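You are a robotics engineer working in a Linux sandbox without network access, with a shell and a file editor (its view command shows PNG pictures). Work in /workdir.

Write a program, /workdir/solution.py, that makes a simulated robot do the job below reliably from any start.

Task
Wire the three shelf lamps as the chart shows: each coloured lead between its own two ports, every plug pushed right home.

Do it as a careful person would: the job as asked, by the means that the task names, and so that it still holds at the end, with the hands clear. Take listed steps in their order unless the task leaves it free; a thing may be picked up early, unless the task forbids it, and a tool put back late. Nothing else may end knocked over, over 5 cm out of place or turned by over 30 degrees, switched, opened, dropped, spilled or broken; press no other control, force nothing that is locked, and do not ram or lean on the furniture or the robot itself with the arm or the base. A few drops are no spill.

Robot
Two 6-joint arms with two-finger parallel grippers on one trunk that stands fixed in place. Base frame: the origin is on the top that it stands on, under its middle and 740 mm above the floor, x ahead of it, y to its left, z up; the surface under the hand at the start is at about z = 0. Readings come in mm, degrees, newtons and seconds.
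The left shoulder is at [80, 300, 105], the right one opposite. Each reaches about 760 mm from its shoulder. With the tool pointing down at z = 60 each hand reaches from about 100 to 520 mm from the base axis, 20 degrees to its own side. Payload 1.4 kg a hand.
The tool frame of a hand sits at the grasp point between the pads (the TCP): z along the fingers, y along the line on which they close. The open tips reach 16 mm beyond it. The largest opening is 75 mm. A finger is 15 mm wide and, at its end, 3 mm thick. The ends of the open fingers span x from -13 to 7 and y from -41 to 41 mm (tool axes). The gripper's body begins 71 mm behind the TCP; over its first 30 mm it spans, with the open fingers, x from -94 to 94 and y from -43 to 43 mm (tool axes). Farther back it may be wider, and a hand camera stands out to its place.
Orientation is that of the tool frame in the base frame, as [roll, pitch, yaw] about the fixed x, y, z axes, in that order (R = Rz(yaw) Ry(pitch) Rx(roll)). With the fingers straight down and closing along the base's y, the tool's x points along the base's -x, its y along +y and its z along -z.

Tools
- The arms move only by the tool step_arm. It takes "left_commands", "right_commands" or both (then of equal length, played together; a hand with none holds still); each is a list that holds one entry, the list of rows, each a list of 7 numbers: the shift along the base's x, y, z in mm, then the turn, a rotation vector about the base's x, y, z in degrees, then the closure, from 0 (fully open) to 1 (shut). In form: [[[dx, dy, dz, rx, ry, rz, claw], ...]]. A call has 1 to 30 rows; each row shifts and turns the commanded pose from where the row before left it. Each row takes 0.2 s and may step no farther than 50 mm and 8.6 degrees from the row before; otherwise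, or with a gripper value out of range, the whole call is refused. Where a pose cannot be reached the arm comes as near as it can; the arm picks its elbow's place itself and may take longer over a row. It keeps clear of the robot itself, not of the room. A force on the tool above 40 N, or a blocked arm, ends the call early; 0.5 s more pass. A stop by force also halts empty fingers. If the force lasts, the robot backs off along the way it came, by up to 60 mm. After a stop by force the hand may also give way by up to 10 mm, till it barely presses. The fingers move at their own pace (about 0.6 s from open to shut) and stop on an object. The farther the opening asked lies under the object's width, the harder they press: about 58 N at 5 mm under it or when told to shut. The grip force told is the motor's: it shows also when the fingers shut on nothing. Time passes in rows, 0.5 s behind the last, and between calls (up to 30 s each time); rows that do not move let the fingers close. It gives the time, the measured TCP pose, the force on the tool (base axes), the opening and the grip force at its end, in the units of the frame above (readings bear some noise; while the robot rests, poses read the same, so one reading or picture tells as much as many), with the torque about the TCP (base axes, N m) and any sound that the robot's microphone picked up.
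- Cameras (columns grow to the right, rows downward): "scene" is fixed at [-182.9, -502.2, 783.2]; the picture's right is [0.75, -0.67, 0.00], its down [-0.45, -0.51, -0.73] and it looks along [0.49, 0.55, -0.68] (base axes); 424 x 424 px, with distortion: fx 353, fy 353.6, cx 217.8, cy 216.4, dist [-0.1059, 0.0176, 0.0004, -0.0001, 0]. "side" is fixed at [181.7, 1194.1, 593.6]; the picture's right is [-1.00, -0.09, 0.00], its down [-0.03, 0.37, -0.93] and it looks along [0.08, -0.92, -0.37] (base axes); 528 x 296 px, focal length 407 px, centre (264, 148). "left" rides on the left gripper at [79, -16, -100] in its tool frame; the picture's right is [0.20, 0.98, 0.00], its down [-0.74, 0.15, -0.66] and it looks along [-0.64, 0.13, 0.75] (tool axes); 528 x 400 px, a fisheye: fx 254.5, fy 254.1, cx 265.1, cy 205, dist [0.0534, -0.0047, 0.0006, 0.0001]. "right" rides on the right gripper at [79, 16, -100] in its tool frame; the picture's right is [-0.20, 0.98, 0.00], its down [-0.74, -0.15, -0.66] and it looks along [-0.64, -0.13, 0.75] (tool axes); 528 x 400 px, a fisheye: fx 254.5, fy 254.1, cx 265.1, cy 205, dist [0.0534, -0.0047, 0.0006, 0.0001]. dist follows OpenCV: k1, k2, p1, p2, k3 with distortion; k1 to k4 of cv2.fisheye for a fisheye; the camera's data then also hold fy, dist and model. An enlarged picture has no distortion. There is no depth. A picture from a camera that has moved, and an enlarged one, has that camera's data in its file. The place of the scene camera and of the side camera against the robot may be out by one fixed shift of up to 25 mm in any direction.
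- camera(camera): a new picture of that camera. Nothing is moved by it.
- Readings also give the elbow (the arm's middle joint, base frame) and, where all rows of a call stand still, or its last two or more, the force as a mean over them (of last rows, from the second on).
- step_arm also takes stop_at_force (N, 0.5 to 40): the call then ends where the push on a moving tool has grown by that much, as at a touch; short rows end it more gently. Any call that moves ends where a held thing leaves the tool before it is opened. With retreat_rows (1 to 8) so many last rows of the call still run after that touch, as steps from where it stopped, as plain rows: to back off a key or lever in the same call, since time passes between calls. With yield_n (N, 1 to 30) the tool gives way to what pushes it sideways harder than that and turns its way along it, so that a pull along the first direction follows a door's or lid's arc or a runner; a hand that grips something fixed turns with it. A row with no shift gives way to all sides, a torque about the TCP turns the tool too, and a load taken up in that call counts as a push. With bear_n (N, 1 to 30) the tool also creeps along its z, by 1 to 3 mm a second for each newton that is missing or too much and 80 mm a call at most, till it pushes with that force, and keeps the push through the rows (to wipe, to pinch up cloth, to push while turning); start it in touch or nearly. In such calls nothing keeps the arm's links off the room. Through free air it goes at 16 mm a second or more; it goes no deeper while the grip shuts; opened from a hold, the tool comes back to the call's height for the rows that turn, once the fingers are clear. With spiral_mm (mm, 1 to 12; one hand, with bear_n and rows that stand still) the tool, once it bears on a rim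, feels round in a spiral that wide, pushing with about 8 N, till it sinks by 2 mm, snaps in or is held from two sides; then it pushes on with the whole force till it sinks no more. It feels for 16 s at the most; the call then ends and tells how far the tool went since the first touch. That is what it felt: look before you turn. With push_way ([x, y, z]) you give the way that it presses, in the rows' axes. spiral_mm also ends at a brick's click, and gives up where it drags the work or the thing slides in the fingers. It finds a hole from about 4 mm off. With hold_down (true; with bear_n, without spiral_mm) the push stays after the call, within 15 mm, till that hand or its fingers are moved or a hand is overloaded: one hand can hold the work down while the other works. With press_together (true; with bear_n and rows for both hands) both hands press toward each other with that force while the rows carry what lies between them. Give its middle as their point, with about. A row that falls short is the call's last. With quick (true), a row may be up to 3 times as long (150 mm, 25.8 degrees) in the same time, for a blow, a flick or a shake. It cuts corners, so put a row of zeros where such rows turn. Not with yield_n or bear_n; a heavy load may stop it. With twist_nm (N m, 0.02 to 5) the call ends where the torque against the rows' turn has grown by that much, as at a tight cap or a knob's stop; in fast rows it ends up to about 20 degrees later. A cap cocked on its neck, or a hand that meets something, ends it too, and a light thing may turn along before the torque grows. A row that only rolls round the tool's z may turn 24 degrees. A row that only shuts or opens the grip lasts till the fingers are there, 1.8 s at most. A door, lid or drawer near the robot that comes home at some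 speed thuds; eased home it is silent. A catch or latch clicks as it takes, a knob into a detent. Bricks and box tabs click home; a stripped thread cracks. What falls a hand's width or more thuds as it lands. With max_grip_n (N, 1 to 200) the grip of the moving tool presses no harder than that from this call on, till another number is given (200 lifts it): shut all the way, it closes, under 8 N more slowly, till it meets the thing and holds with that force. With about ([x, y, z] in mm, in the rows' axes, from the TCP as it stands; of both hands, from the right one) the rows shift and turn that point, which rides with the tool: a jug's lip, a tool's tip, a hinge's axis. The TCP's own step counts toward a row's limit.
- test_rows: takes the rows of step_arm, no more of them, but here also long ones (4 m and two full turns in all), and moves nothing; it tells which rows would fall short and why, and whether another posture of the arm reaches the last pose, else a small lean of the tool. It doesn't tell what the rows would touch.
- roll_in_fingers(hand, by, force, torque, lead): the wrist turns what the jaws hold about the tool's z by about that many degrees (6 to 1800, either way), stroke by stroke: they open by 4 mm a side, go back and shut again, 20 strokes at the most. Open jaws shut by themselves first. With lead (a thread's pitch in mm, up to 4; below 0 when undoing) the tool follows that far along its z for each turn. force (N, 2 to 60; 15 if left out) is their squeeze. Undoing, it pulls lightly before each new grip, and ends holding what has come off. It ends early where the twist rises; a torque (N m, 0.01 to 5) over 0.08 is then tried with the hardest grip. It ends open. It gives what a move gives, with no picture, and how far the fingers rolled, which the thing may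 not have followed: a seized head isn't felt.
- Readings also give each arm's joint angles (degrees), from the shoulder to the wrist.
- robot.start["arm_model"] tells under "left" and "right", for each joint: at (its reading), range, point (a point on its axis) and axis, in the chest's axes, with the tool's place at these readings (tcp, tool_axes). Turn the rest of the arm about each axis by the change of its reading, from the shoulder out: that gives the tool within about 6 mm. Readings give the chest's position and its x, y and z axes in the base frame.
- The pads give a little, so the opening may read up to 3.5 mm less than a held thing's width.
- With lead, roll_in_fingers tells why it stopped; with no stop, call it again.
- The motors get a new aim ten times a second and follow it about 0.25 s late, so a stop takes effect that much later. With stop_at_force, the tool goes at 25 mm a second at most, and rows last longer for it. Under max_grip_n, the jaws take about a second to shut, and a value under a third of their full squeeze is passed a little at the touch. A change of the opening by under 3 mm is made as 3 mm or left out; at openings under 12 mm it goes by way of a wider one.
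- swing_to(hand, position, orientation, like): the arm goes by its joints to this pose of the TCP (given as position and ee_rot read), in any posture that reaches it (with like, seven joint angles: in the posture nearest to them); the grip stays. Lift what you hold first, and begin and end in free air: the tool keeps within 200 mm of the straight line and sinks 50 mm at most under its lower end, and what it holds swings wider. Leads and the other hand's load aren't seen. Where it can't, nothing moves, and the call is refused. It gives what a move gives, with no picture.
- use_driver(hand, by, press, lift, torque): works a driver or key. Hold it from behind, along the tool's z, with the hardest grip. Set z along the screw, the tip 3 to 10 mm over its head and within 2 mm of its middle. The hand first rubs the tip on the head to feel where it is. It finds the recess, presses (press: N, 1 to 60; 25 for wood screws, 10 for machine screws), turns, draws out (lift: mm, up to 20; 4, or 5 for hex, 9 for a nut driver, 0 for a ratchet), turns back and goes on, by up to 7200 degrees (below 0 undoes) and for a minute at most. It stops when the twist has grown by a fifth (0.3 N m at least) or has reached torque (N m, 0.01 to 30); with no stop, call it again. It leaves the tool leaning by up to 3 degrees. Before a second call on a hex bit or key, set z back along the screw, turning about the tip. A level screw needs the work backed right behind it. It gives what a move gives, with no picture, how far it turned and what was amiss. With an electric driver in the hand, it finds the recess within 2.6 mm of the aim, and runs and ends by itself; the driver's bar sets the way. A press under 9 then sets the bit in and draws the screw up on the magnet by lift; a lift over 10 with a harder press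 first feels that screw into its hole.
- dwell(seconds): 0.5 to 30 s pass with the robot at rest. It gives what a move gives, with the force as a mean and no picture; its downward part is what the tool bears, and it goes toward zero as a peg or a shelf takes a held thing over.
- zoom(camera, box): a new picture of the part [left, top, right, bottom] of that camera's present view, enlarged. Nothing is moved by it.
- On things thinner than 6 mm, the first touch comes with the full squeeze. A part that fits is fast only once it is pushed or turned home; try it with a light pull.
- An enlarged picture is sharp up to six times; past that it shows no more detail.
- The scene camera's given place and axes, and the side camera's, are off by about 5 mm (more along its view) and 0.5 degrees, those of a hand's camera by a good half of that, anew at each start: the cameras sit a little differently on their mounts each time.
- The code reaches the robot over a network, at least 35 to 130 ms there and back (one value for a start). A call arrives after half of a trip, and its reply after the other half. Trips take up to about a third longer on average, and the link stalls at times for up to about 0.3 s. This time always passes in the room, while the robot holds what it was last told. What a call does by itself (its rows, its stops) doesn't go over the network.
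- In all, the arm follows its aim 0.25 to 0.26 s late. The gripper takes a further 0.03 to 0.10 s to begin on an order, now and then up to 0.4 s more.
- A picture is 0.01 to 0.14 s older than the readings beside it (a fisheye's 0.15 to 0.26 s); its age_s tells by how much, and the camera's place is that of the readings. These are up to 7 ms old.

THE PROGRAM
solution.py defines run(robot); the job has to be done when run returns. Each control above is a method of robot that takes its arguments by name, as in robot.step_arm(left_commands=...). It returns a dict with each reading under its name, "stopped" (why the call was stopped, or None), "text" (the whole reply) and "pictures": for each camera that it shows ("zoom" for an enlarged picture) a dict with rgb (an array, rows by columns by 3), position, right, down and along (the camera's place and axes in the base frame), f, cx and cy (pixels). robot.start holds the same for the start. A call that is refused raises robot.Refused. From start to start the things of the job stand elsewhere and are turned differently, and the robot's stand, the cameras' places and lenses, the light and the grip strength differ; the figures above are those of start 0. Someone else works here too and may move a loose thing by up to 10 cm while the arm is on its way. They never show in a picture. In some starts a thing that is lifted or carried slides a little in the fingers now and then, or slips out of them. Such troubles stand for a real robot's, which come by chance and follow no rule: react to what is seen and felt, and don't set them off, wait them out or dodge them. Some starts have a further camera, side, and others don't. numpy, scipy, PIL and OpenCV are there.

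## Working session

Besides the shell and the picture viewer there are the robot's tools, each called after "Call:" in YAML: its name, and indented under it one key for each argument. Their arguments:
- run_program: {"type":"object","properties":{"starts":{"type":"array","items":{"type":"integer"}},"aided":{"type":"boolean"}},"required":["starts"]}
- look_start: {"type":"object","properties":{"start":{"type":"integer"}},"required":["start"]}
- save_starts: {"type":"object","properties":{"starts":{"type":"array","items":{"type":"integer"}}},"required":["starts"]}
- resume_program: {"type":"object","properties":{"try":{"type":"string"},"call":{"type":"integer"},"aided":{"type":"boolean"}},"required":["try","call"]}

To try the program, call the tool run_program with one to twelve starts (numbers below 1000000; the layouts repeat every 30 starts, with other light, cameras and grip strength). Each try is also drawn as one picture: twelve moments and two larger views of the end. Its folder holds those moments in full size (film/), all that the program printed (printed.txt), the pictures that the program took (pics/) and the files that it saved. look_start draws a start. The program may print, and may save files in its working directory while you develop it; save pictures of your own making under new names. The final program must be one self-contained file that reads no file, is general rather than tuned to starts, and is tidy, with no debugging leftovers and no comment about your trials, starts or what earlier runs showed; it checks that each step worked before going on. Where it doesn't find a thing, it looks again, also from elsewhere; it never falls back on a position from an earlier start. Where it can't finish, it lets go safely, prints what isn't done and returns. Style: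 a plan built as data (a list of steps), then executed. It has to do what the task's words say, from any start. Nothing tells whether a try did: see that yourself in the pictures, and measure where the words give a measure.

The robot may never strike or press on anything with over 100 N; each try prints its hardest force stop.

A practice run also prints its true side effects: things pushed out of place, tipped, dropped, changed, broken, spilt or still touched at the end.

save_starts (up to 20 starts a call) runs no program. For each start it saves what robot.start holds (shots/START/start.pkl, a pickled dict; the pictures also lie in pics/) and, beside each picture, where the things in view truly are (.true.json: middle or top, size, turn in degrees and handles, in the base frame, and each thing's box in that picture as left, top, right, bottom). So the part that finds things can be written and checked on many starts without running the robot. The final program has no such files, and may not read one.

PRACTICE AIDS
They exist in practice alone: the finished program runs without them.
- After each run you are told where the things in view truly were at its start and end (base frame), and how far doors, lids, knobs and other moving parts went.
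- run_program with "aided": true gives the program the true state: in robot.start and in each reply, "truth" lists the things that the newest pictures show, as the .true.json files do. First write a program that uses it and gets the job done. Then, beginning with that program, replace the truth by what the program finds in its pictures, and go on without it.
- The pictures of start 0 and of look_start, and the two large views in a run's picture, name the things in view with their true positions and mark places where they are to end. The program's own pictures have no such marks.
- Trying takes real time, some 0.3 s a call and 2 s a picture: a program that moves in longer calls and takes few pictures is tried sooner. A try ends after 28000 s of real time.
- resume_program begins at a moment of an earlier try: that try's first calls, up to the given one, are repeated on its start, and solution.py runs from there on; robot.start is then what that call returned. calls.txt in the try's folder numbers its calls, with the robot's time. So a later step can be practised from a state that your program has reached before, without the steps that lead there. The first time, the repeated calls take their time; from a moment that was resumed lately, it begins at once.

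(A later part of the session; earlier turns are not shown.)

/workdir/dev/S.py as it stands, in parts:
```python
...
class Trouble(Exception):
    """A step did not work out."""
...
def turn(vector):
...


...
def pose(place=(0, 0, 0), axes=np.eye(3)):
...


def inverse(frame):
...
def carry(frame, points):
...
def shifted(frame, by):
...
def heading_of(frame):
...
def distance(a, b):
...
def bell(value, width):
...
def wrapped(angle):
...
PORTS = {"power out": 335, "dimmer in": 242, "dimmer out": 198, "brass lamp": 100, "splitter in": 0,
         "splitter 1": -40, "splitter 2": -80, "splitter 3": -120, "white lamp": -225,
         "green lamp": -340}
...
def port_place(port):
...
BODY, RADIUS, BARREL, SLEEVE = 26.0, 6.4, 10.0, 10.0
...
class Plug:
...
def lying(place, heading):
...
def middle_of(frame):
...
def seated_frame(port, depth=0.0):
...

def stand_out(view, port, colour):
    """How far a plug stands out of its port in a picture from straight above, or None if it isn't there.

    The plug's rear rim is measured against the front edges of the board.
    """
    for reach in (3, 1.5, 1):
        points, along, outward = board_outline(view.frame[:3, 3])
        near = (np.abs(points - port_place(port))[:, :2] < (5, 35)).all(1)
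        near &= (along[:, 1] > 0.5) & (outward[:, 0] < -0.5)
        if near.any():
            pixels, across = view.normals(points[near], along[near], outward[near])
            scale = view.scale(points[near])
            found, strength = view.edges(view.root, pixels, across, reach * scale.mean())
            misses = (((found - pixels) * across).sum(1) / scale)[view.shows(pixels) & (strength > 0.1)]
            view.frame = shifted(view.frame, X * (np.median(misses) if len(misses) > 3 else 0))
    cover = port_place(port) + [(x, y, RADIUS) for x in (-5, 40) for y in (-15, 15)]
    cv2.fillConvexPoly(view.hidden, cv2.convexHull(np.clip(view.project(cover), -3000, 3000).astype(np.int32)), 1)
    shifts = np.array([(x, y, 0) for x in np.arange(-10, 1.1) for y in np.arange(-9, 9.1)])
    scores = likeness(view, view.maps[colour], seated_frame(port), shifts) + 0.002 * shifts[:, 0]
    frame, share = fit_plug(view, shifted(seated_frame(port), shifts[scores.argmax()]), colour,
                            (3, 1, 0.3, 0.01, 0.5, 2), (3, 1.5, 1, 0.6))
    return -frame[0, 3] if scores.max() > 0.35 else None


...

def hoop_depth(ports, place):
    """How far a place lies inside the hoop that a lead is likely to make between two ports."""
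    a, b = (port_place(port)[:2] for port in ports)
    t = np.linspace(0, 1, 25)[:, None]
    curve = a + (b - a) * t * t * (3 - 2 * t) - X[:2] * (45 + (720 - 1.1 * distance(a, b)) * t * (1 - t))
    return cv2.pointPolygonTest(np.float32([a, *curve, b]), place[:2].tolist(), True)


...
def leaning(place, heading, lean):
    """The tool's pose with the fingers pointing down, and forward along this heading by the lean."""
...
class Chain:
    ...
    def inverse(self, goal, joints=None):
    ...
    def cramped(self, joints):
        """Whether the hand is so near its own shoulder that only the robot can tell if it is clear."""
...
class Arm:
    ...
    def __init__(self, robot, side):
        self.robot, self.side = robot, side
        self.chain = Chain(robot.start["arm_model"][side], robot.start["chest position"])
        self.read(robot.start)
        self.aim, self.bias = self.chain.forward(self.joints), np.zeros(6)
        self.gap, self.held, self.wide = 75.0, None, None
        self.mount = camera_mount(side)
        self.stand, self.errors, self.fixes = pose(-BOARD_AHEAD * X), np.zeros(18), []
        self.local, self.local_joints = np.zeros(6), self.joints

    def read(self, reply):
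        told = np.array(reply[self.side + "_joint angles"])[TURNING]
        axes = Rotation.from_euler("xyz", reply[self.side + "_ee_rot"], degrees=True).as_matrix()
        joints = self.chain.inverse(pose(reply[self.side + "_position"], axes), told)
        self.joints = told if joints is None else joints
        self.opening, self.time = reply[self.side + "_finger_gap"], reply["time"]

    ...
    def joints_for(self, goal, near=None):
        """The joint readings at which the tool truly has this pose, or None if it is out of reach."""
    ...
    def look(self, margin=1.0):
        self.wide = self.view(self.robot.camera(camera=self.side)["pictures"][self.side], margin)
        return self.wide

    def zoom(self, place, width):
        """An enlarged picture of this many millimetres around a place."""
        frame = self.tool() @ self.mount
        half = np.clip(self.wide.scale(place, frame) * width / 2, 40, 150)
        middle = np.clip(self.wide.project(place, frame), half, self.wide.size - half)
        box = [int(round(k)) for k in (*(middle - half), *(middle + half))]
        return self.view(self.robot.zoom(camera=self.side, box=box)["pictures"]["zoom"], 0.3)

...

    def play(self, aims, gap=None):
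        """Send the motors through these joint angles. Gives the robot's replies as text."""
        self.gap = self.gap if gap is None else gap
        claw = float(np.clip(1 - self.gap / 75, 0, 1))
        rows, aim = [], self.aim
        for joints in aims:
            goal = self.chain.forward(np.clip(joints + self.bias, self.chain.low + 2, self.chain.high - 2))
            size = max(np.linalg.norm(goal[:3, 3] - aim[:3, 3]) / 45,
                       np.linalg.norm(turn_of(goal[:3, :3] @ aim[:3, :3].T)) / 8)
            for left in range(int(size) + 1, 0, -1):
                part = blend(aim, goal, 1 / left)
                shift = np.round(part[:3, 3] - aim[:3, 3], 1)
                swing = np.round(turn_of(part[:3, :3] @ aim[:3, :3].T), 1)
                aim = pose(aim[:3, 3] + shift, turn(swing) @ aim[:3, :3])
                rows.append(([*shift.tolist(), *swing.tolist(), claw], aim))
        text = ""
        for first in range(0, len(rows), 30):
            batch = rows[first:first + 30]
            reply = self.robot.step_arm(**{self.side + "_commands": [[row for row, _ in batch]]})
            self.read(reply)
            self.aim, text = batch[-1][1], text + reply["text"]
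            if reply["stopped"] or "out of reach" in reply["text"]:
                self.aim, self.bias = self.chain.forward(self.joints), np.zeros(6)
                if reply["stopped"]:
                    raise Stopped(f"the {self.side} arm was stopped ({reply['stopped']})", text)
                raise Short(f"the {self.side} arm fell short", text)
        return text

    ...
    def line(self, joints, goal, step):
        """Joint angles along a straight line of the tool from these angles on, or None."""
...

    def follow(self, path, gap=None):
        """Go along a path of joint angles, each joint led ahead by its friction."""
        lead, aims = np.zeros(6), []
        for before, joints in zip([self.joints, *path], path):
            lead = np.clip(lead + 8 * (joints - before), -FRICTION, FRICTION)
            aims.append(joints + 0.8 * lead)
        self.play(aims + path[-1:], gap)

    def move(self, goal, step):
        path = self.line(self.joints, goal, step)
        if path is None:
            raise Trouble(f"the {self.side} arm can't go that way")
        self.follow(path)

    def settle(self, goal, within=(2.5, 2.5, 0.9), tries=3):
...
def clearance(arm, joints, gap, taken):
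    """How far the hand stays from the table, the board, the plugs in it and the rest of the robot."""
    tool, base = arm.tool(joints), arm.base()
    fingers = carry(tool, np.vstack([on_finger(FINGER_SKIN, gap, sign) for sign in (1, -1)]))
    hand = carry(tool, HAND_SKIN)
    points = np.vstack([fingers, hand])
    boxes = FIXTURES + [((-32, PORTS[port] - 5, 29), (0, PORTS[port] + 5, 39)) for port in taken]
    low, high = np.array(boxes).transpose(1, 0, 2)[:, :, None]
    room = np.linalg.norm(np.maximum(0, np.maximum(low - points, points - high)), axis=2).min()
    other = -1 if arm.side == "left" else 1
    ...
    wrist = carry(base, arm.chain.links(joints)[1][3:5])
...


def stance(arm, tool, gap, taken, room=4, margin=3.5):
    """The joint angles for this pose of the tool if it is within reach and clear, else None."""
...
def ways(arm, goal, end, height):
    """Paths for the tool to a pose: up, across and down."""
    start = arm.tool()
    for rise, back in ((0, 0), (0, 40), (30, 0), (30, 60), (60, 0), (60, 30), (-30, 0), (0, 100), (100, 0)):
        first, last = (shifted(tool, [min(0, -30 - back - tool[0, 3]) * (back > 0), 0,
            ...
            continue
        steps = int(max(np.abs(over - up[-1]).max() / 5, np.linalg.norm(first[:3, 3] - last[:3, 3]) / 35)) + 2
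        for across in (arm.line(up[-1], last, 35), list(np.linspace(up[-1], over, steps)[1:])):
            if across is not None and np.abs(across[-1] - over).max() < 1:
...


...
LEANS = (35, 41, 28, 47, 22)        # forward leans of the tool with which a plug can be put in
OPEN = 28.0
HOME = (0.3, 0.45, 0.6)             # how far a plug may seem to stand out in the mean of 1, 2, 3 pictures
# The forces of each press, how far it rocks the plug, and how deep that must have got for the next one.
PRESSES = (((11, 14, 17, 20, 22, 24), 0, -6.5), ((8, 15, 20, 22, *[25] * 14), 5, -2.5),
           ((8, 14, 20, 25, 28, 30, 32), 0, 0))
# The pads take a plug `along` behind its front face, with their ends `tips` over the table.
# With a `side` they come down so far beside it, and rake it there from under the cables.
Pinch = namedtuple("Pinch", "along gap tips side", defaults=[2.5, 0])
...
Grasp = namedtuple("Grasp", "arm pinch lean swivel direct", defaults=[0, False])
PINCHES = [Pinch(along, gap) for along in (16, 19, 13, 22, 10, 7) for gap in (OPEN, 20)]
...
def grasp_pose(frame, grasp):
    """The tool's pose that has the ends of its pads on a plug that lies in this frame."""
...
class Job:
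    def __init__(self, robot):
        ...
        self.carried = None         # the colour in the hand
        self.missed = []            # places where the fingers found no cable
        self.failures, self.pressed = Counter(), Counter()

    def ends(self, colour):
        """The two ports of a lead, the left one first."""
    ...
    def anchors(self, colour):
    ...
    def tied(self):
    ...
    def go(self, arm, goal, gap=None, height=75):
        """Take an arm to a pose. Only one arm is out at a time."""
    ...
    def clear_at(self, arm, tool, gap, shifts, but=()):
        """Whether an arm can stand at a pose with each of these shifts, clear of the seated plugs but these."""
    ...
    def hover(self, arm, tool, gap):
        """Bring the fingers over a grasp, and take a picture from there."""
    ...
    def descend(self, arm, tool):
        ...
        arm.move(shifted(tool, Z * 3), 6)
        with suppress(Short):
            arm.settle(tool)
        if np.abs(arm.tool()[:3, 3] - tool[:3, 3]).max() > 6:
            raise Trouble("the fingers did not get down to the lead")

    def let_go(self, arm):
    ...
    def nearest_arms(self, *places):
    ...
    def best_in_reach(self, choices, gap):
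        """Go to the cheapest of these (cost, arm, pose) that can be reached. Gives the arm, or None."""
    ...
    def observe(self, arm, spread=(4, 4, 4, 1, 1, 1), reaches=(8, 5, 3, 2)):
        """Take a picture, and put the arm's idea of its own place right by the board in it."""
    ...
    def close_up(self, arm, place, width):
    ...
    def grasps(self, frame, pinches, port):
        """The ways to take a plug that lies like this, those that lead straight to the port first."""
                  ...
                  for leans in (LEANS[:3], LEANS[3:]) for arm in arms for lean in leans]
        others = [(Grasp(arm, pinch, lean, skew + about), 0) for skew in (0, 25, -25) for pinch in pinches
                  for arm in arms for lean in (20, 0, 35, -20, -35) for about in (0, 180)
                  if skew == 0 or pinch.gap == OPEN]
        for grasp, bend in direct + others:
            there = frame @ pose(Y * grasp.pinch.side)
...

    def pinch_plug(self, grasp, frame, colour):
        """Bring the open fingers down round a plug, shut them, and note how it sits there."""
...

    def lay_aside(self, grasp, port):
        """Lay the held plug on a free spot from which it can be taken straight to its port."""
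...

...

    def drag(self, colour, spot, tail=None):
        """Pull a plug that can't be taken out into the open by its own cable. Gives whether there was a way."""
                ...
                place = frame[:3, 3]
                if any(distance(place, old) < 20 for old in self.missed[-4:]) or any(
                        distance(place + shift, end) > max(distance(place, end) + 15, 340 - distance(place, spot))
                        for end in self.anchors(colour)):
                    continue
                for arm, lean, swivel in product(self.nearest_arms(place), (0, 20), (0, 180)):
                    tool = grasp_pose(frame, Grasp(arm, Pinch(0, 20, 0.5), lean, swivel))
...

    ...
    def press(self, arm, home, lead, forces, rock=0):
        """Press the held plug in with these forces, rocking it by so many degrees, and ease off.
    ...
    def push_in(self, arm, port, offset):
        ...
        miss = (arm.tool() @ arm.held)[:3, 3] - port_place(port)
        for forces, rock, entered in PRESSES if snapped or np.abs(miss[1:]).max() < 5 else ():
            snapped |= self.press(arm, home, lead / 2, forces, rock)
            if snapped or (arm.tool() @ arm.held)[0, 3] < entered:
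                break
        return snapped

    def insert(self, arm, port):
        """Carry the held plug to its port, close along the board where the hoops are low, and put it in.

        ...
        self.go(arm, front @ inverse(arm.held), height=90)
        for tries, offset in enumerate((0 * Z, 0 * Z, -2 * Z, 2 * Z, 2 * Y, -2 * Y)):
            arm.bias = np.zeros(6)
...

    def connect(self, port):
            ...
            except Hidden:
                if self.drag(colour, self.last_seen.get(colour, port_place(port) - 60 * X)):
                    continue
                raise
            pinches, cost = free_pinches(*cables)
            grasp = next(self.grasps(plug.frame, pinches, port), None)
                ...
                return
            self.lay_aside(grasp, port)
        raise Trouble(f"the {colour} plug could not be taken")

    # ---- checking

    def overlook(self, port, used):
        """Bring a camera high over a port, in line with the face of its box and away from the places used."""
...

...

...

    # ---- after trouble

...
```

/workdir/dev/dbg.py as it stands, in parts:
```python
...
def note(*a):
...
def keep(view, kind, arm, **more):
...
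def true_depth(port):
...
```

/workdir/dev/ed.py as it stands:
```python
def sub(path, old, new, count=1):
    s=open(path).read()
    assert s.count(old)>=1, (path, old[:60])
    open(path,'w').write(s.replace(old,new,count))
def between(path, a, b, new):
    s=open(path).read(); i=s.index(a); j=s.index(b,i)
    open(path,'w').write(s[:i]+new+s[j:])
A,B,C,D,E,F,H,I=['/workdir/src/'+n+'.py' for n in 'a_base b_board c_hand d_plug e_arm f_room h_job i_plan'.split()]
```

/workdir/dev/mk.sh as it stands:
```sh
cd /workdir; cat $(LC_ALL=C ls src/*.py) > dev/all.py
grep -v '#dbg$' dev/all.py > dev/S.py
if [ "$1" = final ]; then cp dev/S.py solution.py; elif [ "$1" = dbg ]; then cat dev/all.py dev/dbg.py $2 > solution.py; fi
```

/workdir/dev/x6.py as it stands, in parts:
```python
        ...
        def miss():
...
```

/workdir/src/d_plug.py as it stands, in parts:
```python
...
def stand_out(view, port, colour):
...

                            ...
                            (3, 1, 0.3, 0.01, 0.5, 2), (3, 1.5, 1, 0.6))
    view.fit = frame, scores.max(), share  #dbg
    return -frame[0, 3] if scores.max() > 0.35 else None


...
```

```bash
cd /workdir; cp -r src src_v7; cd dev; cat > e72.py <<'EOF'
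from ed import *
# ---- presses and tries
between(H, "# The forces of each press", "# The pads take a plug", '''PUSH, ROCKING_PUSH = (11, 14, 17, 20, 22, 24), (8, 15, 20, 22, *[25] * 14)       # forces, row by row
''')
sub(H, '''        for forces, rock, entered in PRESSES if snapped or np.abs(miss[1:]).max() < 5 else ():
            snapped |= self.press(arm, home, lead / 2, forces, rock)
            if snapped or (arm.tool() @ arm.held)[0, 3] < entered:
                break
        return snapped
''', '''        if not snapped and np.abs(miss[1:]).max() > 5:
            return False
        snapped |= self.press(arm, home, lead / 2, PUSH)
        return snapped or (arm.tool() @ arm.held)[0, 3] > -6.5 and self.press(arm, home, lead / 2, ROCKING_PUSH, 5)
''')
sub(H, "enumerate((0 * Z, 0 * Z, -2 * Z, 2 * Z, 2 * Y, -2 * Y))", "enumerate((0 * Z, 0 * Z, 2 * Z))")

# ---- sounds, force limit, slower carrying
sub(E, '''        self.robot, self.side = robot, side
''', '''        self.robot, self.side, self.heard_pop = robot, side, False
''')
sub(E, '''    def read(self, reply):
''', '''    def call(self, control, **arguments):
        """Use one of the robot's controls, and listen for a plug that pops out of its port."""
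        reply = control(**arguments)
        self.heard_pop |= "pop" in reply["text"]
        return reply

    def read(self, reply):
''')
sub(E, '''self.view(self.robot.camera(camera=self.side)["pictures"][self.side], margin)''', '''self.view(self.call(self.robot.camera, camera=self.side)["pictures"][self.side], margin)''')
sub(E, '''self.view(self.robot.zoom(camera=self.side, box=box)["pictures"]["zoom"], 0.3)''', '''self.view(self.call(self.robot.zoom, camera=self.side, box=box)["pictures"]["zoom"], 0.3)''')
sub(E, "    def play(self, aims, gap=None):", "    def play(self, aims, gap=None, **limits):")
sub(E, '''self.robot.step_arm(**{self.side + "_commands": [[row for row, _ in batch]]})''', '''self.call(self.robot.step_arm, **{self.side + "_commands": [[row for row, _ in batch]]}, **limits)''')
sub(E, "    def follow(self, path, gap=None):", "    def follow(self, path, gap=None, **limits):")
sub(E, "        self.play(aims + path[-1:], gap)", "        self.play(aims + path[-1:], gap, **limits)")
sub(E, "    def move(self, goal, step):", "    def move(self, goal, step, **limits):")
sub(E, "        self.follow(path)\n", "        self.follow(path, **limits)\n")
sub(F, '''    """Paths for the tool to a pose: up, across and down."""
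    start = arm.tool()
''', '''    """Paths for the tool to a pose: up, across and down. It goes more slowly with a plug."""
    start, pace = arm.tool(), 35 if arm.held is None else 18
''')
sub(F, '''        steps = int(max(np.abs(over - up[-1]).max() / 5, np.linalg.norm(first[:3, 3] - last[:3, 3]) / 35)) + 2
        for across in (arm.line(up[-1], last, 35), list''', '''        steps = int(max(7 * np.abs(over - up[-1]).max(), np.linalg.norm(first[:3, 3] - last[:3, 3])) / pace) + 2
        for across in (arm.line(up[-1], last, pace), list''')
sub(F, "((-32, PORTS[port] - 5, 29)", "((-48, PORTS[port] - 5, 29)")

# ---- dragging
sub(H, '''                if any(distance(place, old) < 20 for old in self.missed[-4:]) or any(
                        distance(place + shift, end) > max(distance(place, end) + 15, 340 - distance(place, spot))
                        for end in self.anchors(colour)):
                    continue
''', '''                if any(distance(place, old) < 20 for old in self.missed[-4:]) or any(
                        tugs_at(end, place, shift, spot) for end in self.anchors(colour)):
                    continue
''')
sub(D, '''def hoop_depth(ports, place):''', '''def tugs_at(end, place, shift, spot):
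    """Whether shifting a place on a cable, whose loose plug is at a spot, may tug at its seated end."""
    behind, aside = end[0] - place[0], abs(place[1] - end[1])
    slack = max(distance(place, end) + 15, 340 - distance(place, spot))
    return behind < 170 and aside < 25 + 0.3 * behind or distance(place + shift, end) > slack


def hoop_depth(ports, place):''')
sub(H, '''        with suppress(Short):
            arm.move(shifted(tool, shift + Z * 4), 8)
''', '''        with suppress(Stopped):
            arm.move(shifted(tool, shift + Z * 4), 5, stop_at_force=20)
''')

# ---- laying aside
sub(H, '''        self.missed = []            # places where the fingers found no cable
''', '''        self.missed = []            # places where the fingers found no cable
        self.laid = []              # (port, arm, place) of the plugs that were laid aside
''')
between(H, "        others = [(Grasp(arm, pinch, lean, skew + about), 0)", "        for grasp, bend in direct + others:", '''        others = [(Grasp(arm, pinch, lean, swivel), 0) for swivel in (0, 180, 25, -25, 205, 155) for pinch in pinches
                  for arm in arms for lean in (20, 0, 35, -20, -35) if swivel % 180 == 0 or pinch.gap == OPEN]
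        uses = Counter(arm for other, arm, _ in self.laid if other == port)
        others.sort(key=lambda other: uses[other[0].arm] // 2)
''')
between(H, "    def lay_aside(self, grasp, port):", "    def drag(self, colour, spot, tail=None):", '''    def resting_places(self, grasp, port):
        """Free spots that the hand can lay its plug on, the best first: the plug's frame and the tool's pose."""
        arm, colour, goal = grasp.arm, self.carried, port_place(port)
        here = (arm.tool() @ arm.held)[:3, 3]
        hoops = [self.ends(other) for other in self.tied() - {colour}]

        def cost(frame):
            middle = middle_of(frame)
            crowd = sum(bell(distance(middle, plug.middle), 35) for plug in self.sightings)
            crowd += sum(bell(distance(middle, place), 50) for other, _, place in self.laid if other == port)
            crowd += sum(bell(hoop_depth(ends, middle), 25) for ends in hoops)
            return 0.4 * distance(middle, goal) + 0.2 * distance(middle, here) + abs(heading_of(frame)) + 150 * crowd

        frames = [lying((x, y), heading) for x in (-100, -130, -165, -200) for y in np.arange(-300, 301, 30) + goal[1]
                  for heading in range(-150, 181, 30)
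                  if all(distance(np.array([x, y]), end) < 290 for end in self.anchors(colour))]
        for frame in sorted(frames, key=cost)[:500]:
            tool = shifted(grasp_pose(frame, grasp), Z * 2)
            joints = arm.joints_for(tool)
            if joints is not None and not arm.chain.cramped(joints) and all(
                    stance(arm, shifted(tool, Z * up), OPEN, self.seated, 6) is not None for up in (0, 70)):
                yield frame, tool

    def lay_aside(self, grasp, port):
        """Lay the held plug where it can be taken straight to its port, even if its cable swings it round."""
        arm, colour, here = grasp.arm, self.carried, grasp.arm.tool() @ grasp.arm.held
        choices = []
        for frame, tool in self.resting_places(grasp._replace(swivel=180 * round(grasp.swivel / 180)), port):
            trail = (frame - here)[:3, 3] + 100 * here[:3, 0]
            swing = np.clip(wrapped(np.degrees(np.arctan2(trail[1], trail[0])) - heading_of(frame)), -50, 50)
            postures = (frame @ pose(axes=turn(Z * angle)) for angle in (0, swing))
            direct = [any(way.direct for way in islice(self.grasps(there, PINCHES[:1], port), 1)) for there in postures]
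            choices.append((sum(direct), frame, tool))
            if all(direct) or len(choices) > 60:
                break
        if not choices:
            raise Trouble(f"there is no place for the {colour} plug")
        _, frame, tool = max(choices, key=lambda choice: choice[0])
        note("  lay", frame[:2, 3], round(heading_of(frame)), _, len(choices))  #dbg
        self.laid.append((port, arm, middle_of(frame)))
        self.go(arm, shifted(tool, Z * 20), height=85)
        arm.move(shifted(tool, Z * 2), 5)
        self.let_go(arm)
        self.sightings.insert(0, Plug(colour, frame, 1))

''')

# ---- stuck leads
sub(H, '''                if self.drag(colour, self.last_seen.get(colour, port_place(port) - 60 * X)):
                    continue
                raise
''', '''                if self.drag(colour, self.last_seen.get(colour, port_place(port) - 60 * X)):
                    continue
                break
''')
sub(H, '''            self.lay_aside(grasp, port)
        raise Trouble(f"the {colour} plug could not be taken")
''', '''            self.lay_aside(grasp, port)
        for other in self.seated.intersection(self.ends(colour)) if self.failures[port] % 3 == 2 else ():
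            self.unplug(other)
        raise Trouble(f"no {colour} plug could be taken")
''')

# ---- checking
between(D, "def stand_out(view, port, colour):", "    for reach in (3, 1.5, 1):", '''def find_in_port(view, port, colour):
    """The plug at a port in a picture from high over it, scored by how well it fits, or None.

    The plug's rear rim is measured against the front edges of the board.
    """
''')
sub(D, '''    view.fit = frame, scores.max(), share  #dbg
    return -frame[0, 3] if scores.max() > 0.35 else None
''', '''    return Plug(colour, frame, share) if scores.max() > 0.35 else None
''')
between(H, "    def overlook(self, port, used):", "    # ---- after trouble", '''    def overlook(self, port, used, aslant):
        """Bring a camera high over a port, in line with the face of its box and away from the places used."""
        def serves(camera):
            across, down, along = carry(inverse(camera), [port_place(port), port_place(port) - 40 * X]).T
            ahead, aside, up = camera[:3, 3] - port_place(port)
            in_sight = (-0.7 * along < down) & (down < -0.22 * along) & (np.abs(across) < 0.5 * along)
            return in_sight.all() and abs(ahead) < 8 and 0.6 * aslant <= abs(aside) / up < 1.2

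        arm, choices = self.active, []
        if arm and not used and arm.tool()[2, 3] > 100 and serves(arm.tool() @ arm.mount):
            return arm
        for arm, height, swing, sign, lean, back in product(self.arms, (300, 260, 220, 185), (90, 105, 120, 150, 60),
                                                            (1, -1), (-35, -20, 0, 20), (0, 60, 120, 180)):
            tool = leaning((0, 0, 0), sign * swing, lean)
            tool = shifted(tool, [0, PORTS[port] - sign * back, height] - (tool @ arm.mount)[:3, 3])
            if serves(tool @ arm.mount):
                stale = any(np.linalg.norm((tool @ arm.mount)[:3, 3] - place) < 50 for place in used)
                choices.append((swing - height + back / 3 - 50 * (arm is self.active) + 500 * stale, arm, tool))
        arm = self.best_in_reach(choices, 20)
        if arm is None:
            raise Trouble(f"no camera gets over {port}")
        self.observe(arm)
        return arm

    def sights(self, port, count, aslant=False):
        """The plug at a port, as it is found in pictures from so many places."""
        used = []
        for _ in range(count):
            arm = self.overlook(port, used, aslant)
            view = self.close_up(arm, port_place(port) - 15 * X, 75)
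            used.append(view.frame[:3, 3])
            keep(view, "s", arm, port=port, colour=self.wiring[port], table=self.table[arm.side])  #dbg
            plug = find_in_port(view, port, self.wiring[port])
            note("  check", port, aslant, plug and (round(-plug.frame[0, 3], 2), round(carry(plug.frame, -X * BODY)[1] - PORTS[port], 1), round(plug.score, 2)), view.frame[:3, 3] - port_place(port), true_depth(port))  #dbg
            if plug is not None:
                yield plug

    def hangs(self, port):
        """Whether a plug droops from its port, which shows only from aslant."""
        return all(abs(carry(plug.frame, -X * BODY)[1] - PORTS[port]) > 4.5 for plug in self.sights(port, 2, True))

    def check(self, port):
        """See that the plug is in this port and right home. Press it if it stands out, take it out if it droops."""
        colour, plugs, home = self.wiring[port], [], False
        for limit, plug in zip(HOME, self.sights(port, len(HOME))):
            plugs.append(plug)
            out = -np.mean([seen.frame[0, 3] for seen in plugs])
            if home := out < limit + 0.4 * self.pressed[port]:
                break
        if not plugs:
            self.seated.discard(port)
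            self.last_seen[colour] = port_place(port) - 80 * X
            raise Trouble(f"the {colour} plug has come out of {port}")
        doubtful = not home or plugs[-1].score < 0.8 or any(arm.heard_pop for arm in self.arms)
        if doubtful and self.hangs(port):
            self.unplug(port)
            raise Trouble(f"the {colour} plug hung loose in {port}")
        if home:
            self.checked.add(port)
        else:
            self.pressed[port] += 1
            self.press_again(port, out)

    def pinch_in_port(self, port, out, pinch):
        """Take hold of the plug that stands so far out of this port. Gives the grasp."""
        frame = seated_frame(port, -out)
        for arm, lean in product(self.nearest_arms(frame[:3, 3]), LEANS):
            grasp = Grasp(arm, pinch, lean)
            tool = grasp_pose(frame, grasp)
            if self.clear_at(arm, tool, pinch.gap, (X * out, Z * 45), [port]):
                self.checked.clear()
                self.hover(arm, tool, pinch.gap)
                self.pinch_plug(grasp, frame, self.wiring[port])
                return grasp
        raise Trouble(f"no hand gets to the plug in {port}")

    def press_again(self, port, out):
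        arm = self.pinch_in_port(port, out, Pinch(17, 24)).arm
        home = arm.joints_for(shifted(arm.tool(), X * max(0, out - 2)), arm.joints)
        self.press(arm, arm.joints if home is None else home, 0, (2, 5, 8, 11, 14, 17, 20, 23, 26, 28, 29))
        self.let_go(arm)

    def unplug(self, port):
        """Draw a plug out of its port, with the fingers low enough for one that droops, and lay it down."""
        grasp = self.pinch_in_port(port, 0, Pinch(19, 26, -8))
        self.seated.discard(port)
        self.carried = self.wiring[port]
        grasp.arm.move(shifted(grasp.arm.tool(), -X * 30), 2.5)
        self.lay_aside(grasp._replace(pinch=PINCHES[0]), port)

''')
EOF
python e72.py; cd ..; sh dev/mk.sh dbg; cd dev; python undef.py S.py; awk 'length>120{print FNR": "length": "$0}' S.py; grep -n "Hidden" S.py; grep -h -i -o ".\{30\}pop.\{20\}" ../runs/030_start7218/log.txt | head -3; ls ../runs/030_start7218; head -5 ../runs/030_start7218/calls.txt; ls *.py | tr '\n' ' '
```

```text
unused local hue colour_maps
unused local vivid colour_maps
unused local values likeness
unused local seen likeness
unused local other clearance
unused local arms grasps
unused local bends grasps
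unused local slopes press
unused top {'_', 'run'}
long lines 0 lines 1876
22:class Hidden(Trouble):
1437:        raise Hidden(f"no loose {colour} plug was found")
1693:            except Hidden:
 F [-0.7, 1.5, -6.0] ['heard: pop', 'stopped in row 1
001w.pkl
002w.pkl
003w.pkl
004w.pkl
005w.pkl
006w.pkl
007w.pkl
008w.pkl
009z.pkl
010w.pkl
011t.pkl
012w.pkl
013v.pkl
014g.pkl
015h.pkl
016w.pkl
017h.pkl
018w.pkl
019t.pkl
020w.pkl
021t.pkl
022w.pkl
023v.pkl
024g.pkl
025h.pkl
026w.pkl
027h.pkl
028w.pkl
029t.pkl
030w.pkl
031t.pkl
032w.pkl
033v.pkl
034g.pkl
035h.pkl
036w.pkl
037h.pkl
038w.pkl
039h.pkl
040w.pkl
041h.pkl
042w.pkl
043h.pkl
044w.pkl
045c.pkl
046t.pkl
047w.pkl
048c.pkl
049w.pkl
050c.pkl
051w.pkl
052c.pkl
053w.pkl
054c.pkl
055w.pkl
056c.pkl
057w.pkl
058c.pkl
059w.pkl
060w.pkl
061c.pkl
062t.pkl
063w.pkl
064w.pkl
065w.pkl
066t.pkl
067w.pkl
068v.pkl
069w.pkl
070t.pkl
071w.pkl
072v.pkl
073g.pkl
074h.pkl
075w.pkl
076t.pkl
077w.pkl
078v.pkl
079g.pkl
080g.pkl
081h.pkl
082w.pkl
083t.pkl
084w.pkl
085v.pkl
086g.pkl
087h.pkl
088w.pkl
089h.pkl
090w.pkl
091t.pkl
092w.pkl
093v.pkl
094g.pkl
095h.pkl
096w.pkl
097h.pkl
098w.pkl
099t.pkl
100w.pkl
101v.pkl
102b.pkl
103b.pkl
104g.pkl
105h.pkl
106w.pkl
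107h.pkl
108w.pkl
109t.pkl
110w.pkl
111v.pkl
112b.pkl
113b.pkl
114g.pkl
115h.pkl
116w.pkl
117h.pkl
118w.pkl
119t.pkl
120w.pkl
121v.pkl
122g.pkl
123h.pkl
124w.pkl
125h.pkl
126w.pkl
127t.pkl
128w.pkl
129v.pkl
130g.pkl
131h.pkl
132w.pkl
133h.pkl
134w.pkl
135t.pkl
136w.pkl
137t.pkl
138w.pkl
139v.pkl
140b.pkl
141b.pkl
142g.pkl
143h.pkl
144w.pkl
145h.pkl
146w.pkl
147s.pkl
148w.pkl
149s.pkl
150w.pkl
151s.pkl
152w.pkl
153s.pkl
154w.pkl
155s.pkl
156w.pkl
157s.pkl
158w.pkl
159s.pkl
160s.pkl
161w.pkl
162s.pkl
163w.pkl
164s.pkl
165w.pkl
166s.pkl
167w.pkl
168g.pkl
169w.pkl
170s.pkl
171w.pkl
172s.pkl
173w.pkl
174s.pkl
175w.pkl
176s.pkl
177s.pkl
178w.pkl
179s.pkl
180w.pkl
181s.pkl
182w.pkl
183s.pkl
184w.pkl
185s.pkl
186w.pkl
187s.pkl
188w.pkl
189s.pkl
calls.txt
film
film.png
log.txt
pics
printed.txt
solution.py
1 0.1 s camera
2 7.9 s step_arm
3 8.0 s camera
4 10.5 s step_arm
5 10.6 s camera
S.py S_old.py all.py an1.py an2.py base.py bm.py chk.py dbg.py e70.py e71.py e72.py ed.py ev.py evh.py evs.py f1.py f2.py f3.py f4.py f5.py f6.py f7.py f8.py ins.py ins2.py ins3.py lay.py mock.py montage.py ms.py p1.py p2.py r1.py rect.py sh.py show.py t1.py t10.py t11.py t12.py t13.py t14.py t15.py t16.py t17.py t18.py t2.py t3.py t30.py t31.py t32.py t33.py t34.py t35.py t36.py t37.py t38.py t39.py t4.py t40.py t41.py t42.py t43.py t44.py t45.py t5.py t50.py t51.py t52.py t6.py t7.py t8.py t9.py tr.py tri.py u.py undef.py vis.py x1.py x2.py x3.py x4.py x5.py x6.py x7.py 
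```

```bash
cd /workdir && wc -l src/*.py solution.py && cat dev/mk.sh && cat dev/dbg.py
```

```text
   193 src/a_base.py
   128 src/b_board.py
    32 src/bb_chart.py
    57 src/c_hand.py
   376 src/d_plug.py
   254 src/e_arm.py
    78 src/f_room.py
   747 src/h_job.py
    50 src/i_plan.py
  1957 solution.py
  3872 total
cd /workdir; cat $(LC_ALL=C ls src/*.py) > dev/all.py
grep -v '#dbg$' dev/all.py > dev/S.py
if [ "$1" = final ]; then cp dev/S.py solution.py; elif [ "$1" = dbg ]; then cat dev/all.py dev/dbg.py $2 > solution.py; fi


import pickle, time as _time
np.set_printoptions(precision=1, suppress=True, linewidth=200)
_S = dict(n=0, t=0, calls=0, truth=None, log=open('log.txt', 'w'))
def note(*a):
    print(f"{_S['t']:5.0f} c{_S['calls']}", *a, file=_S['log'], flush=True)
def keep(view, kind, arm, **more):
    _S['n'] += 1; name = f"{_S['n']:03d}{kind}"
    print(f"{_S['t']:5.0f} c{_S['calls']}", '    pic', name, file=_S['log'], flush=True)
    pickle.dump(dict(rgb=view.rgb.astype(np.uint8), f=view.focal[0], fy=view.focal[1], cx=view.centre[0] + .5, cy=view.centre[1] + .5,
                     model='fisheye' if view.fisheye is not None else None, dist=view.fisheye, frame=view.frame, hidden=view.hidden > .5,
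                     mount=arm.mount, side=arm.side, gap=arm.opening, held=arm.held, joints=arm.joints, truth=_S['truth'], **more), open(name + '.pkl', 'wb'))
def trace(arm, L):
    _S['t'] = L['time']
    extra = [l for l in L['text'].split('\n') if not l.startswith(('right_', 'chest', 'left_', 'time', 'stops so far')) and 'joints allow' not in l]
    F = L[arm.side + '_contact_force']
    if extra or np.linalg.norm(F) > 14: note('    ~', arm.side[0], arm.tool()[:3, 3], 'F', F, extra or '')
def true_depth(port):
    t = _S['truth']
    if not t: return ''
    t = t['things'] if isinstance(t, dict) else t
    by = -_S['job'].arms[0].base()[1, 3]
    return [o['centre'][0] for o in t if 'plug' in o['name'] and o['centre'][2] > 25 and abs(o['centre'][1] - by - PORTS[port]) < 18]
_init = Job.__init__
def _job_init(self, robot): _init(self, robot); _S['job'] = self
Job.__init__ = _job_init
class _Spy:
    def __init__(s, r): s.r = r; s.start = r.start; s.Refused = r.Refused
    def __getattr__(s, k):
        def f(**a):
            _S['calls'] += 1; L = getattr(s.r, k)(**a)
            if L.get('truth'): _S['truth'] = L['truth']
            return L
        return f
_run = run
def run(robot): _run(_Spy(robot))
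TIME_LIMIT = 1300
_trace = trace
def trace(arm, L):
    _trace(arm, L)
    if L['time'] > 1450: note('CAP'); raise SystemExit
```

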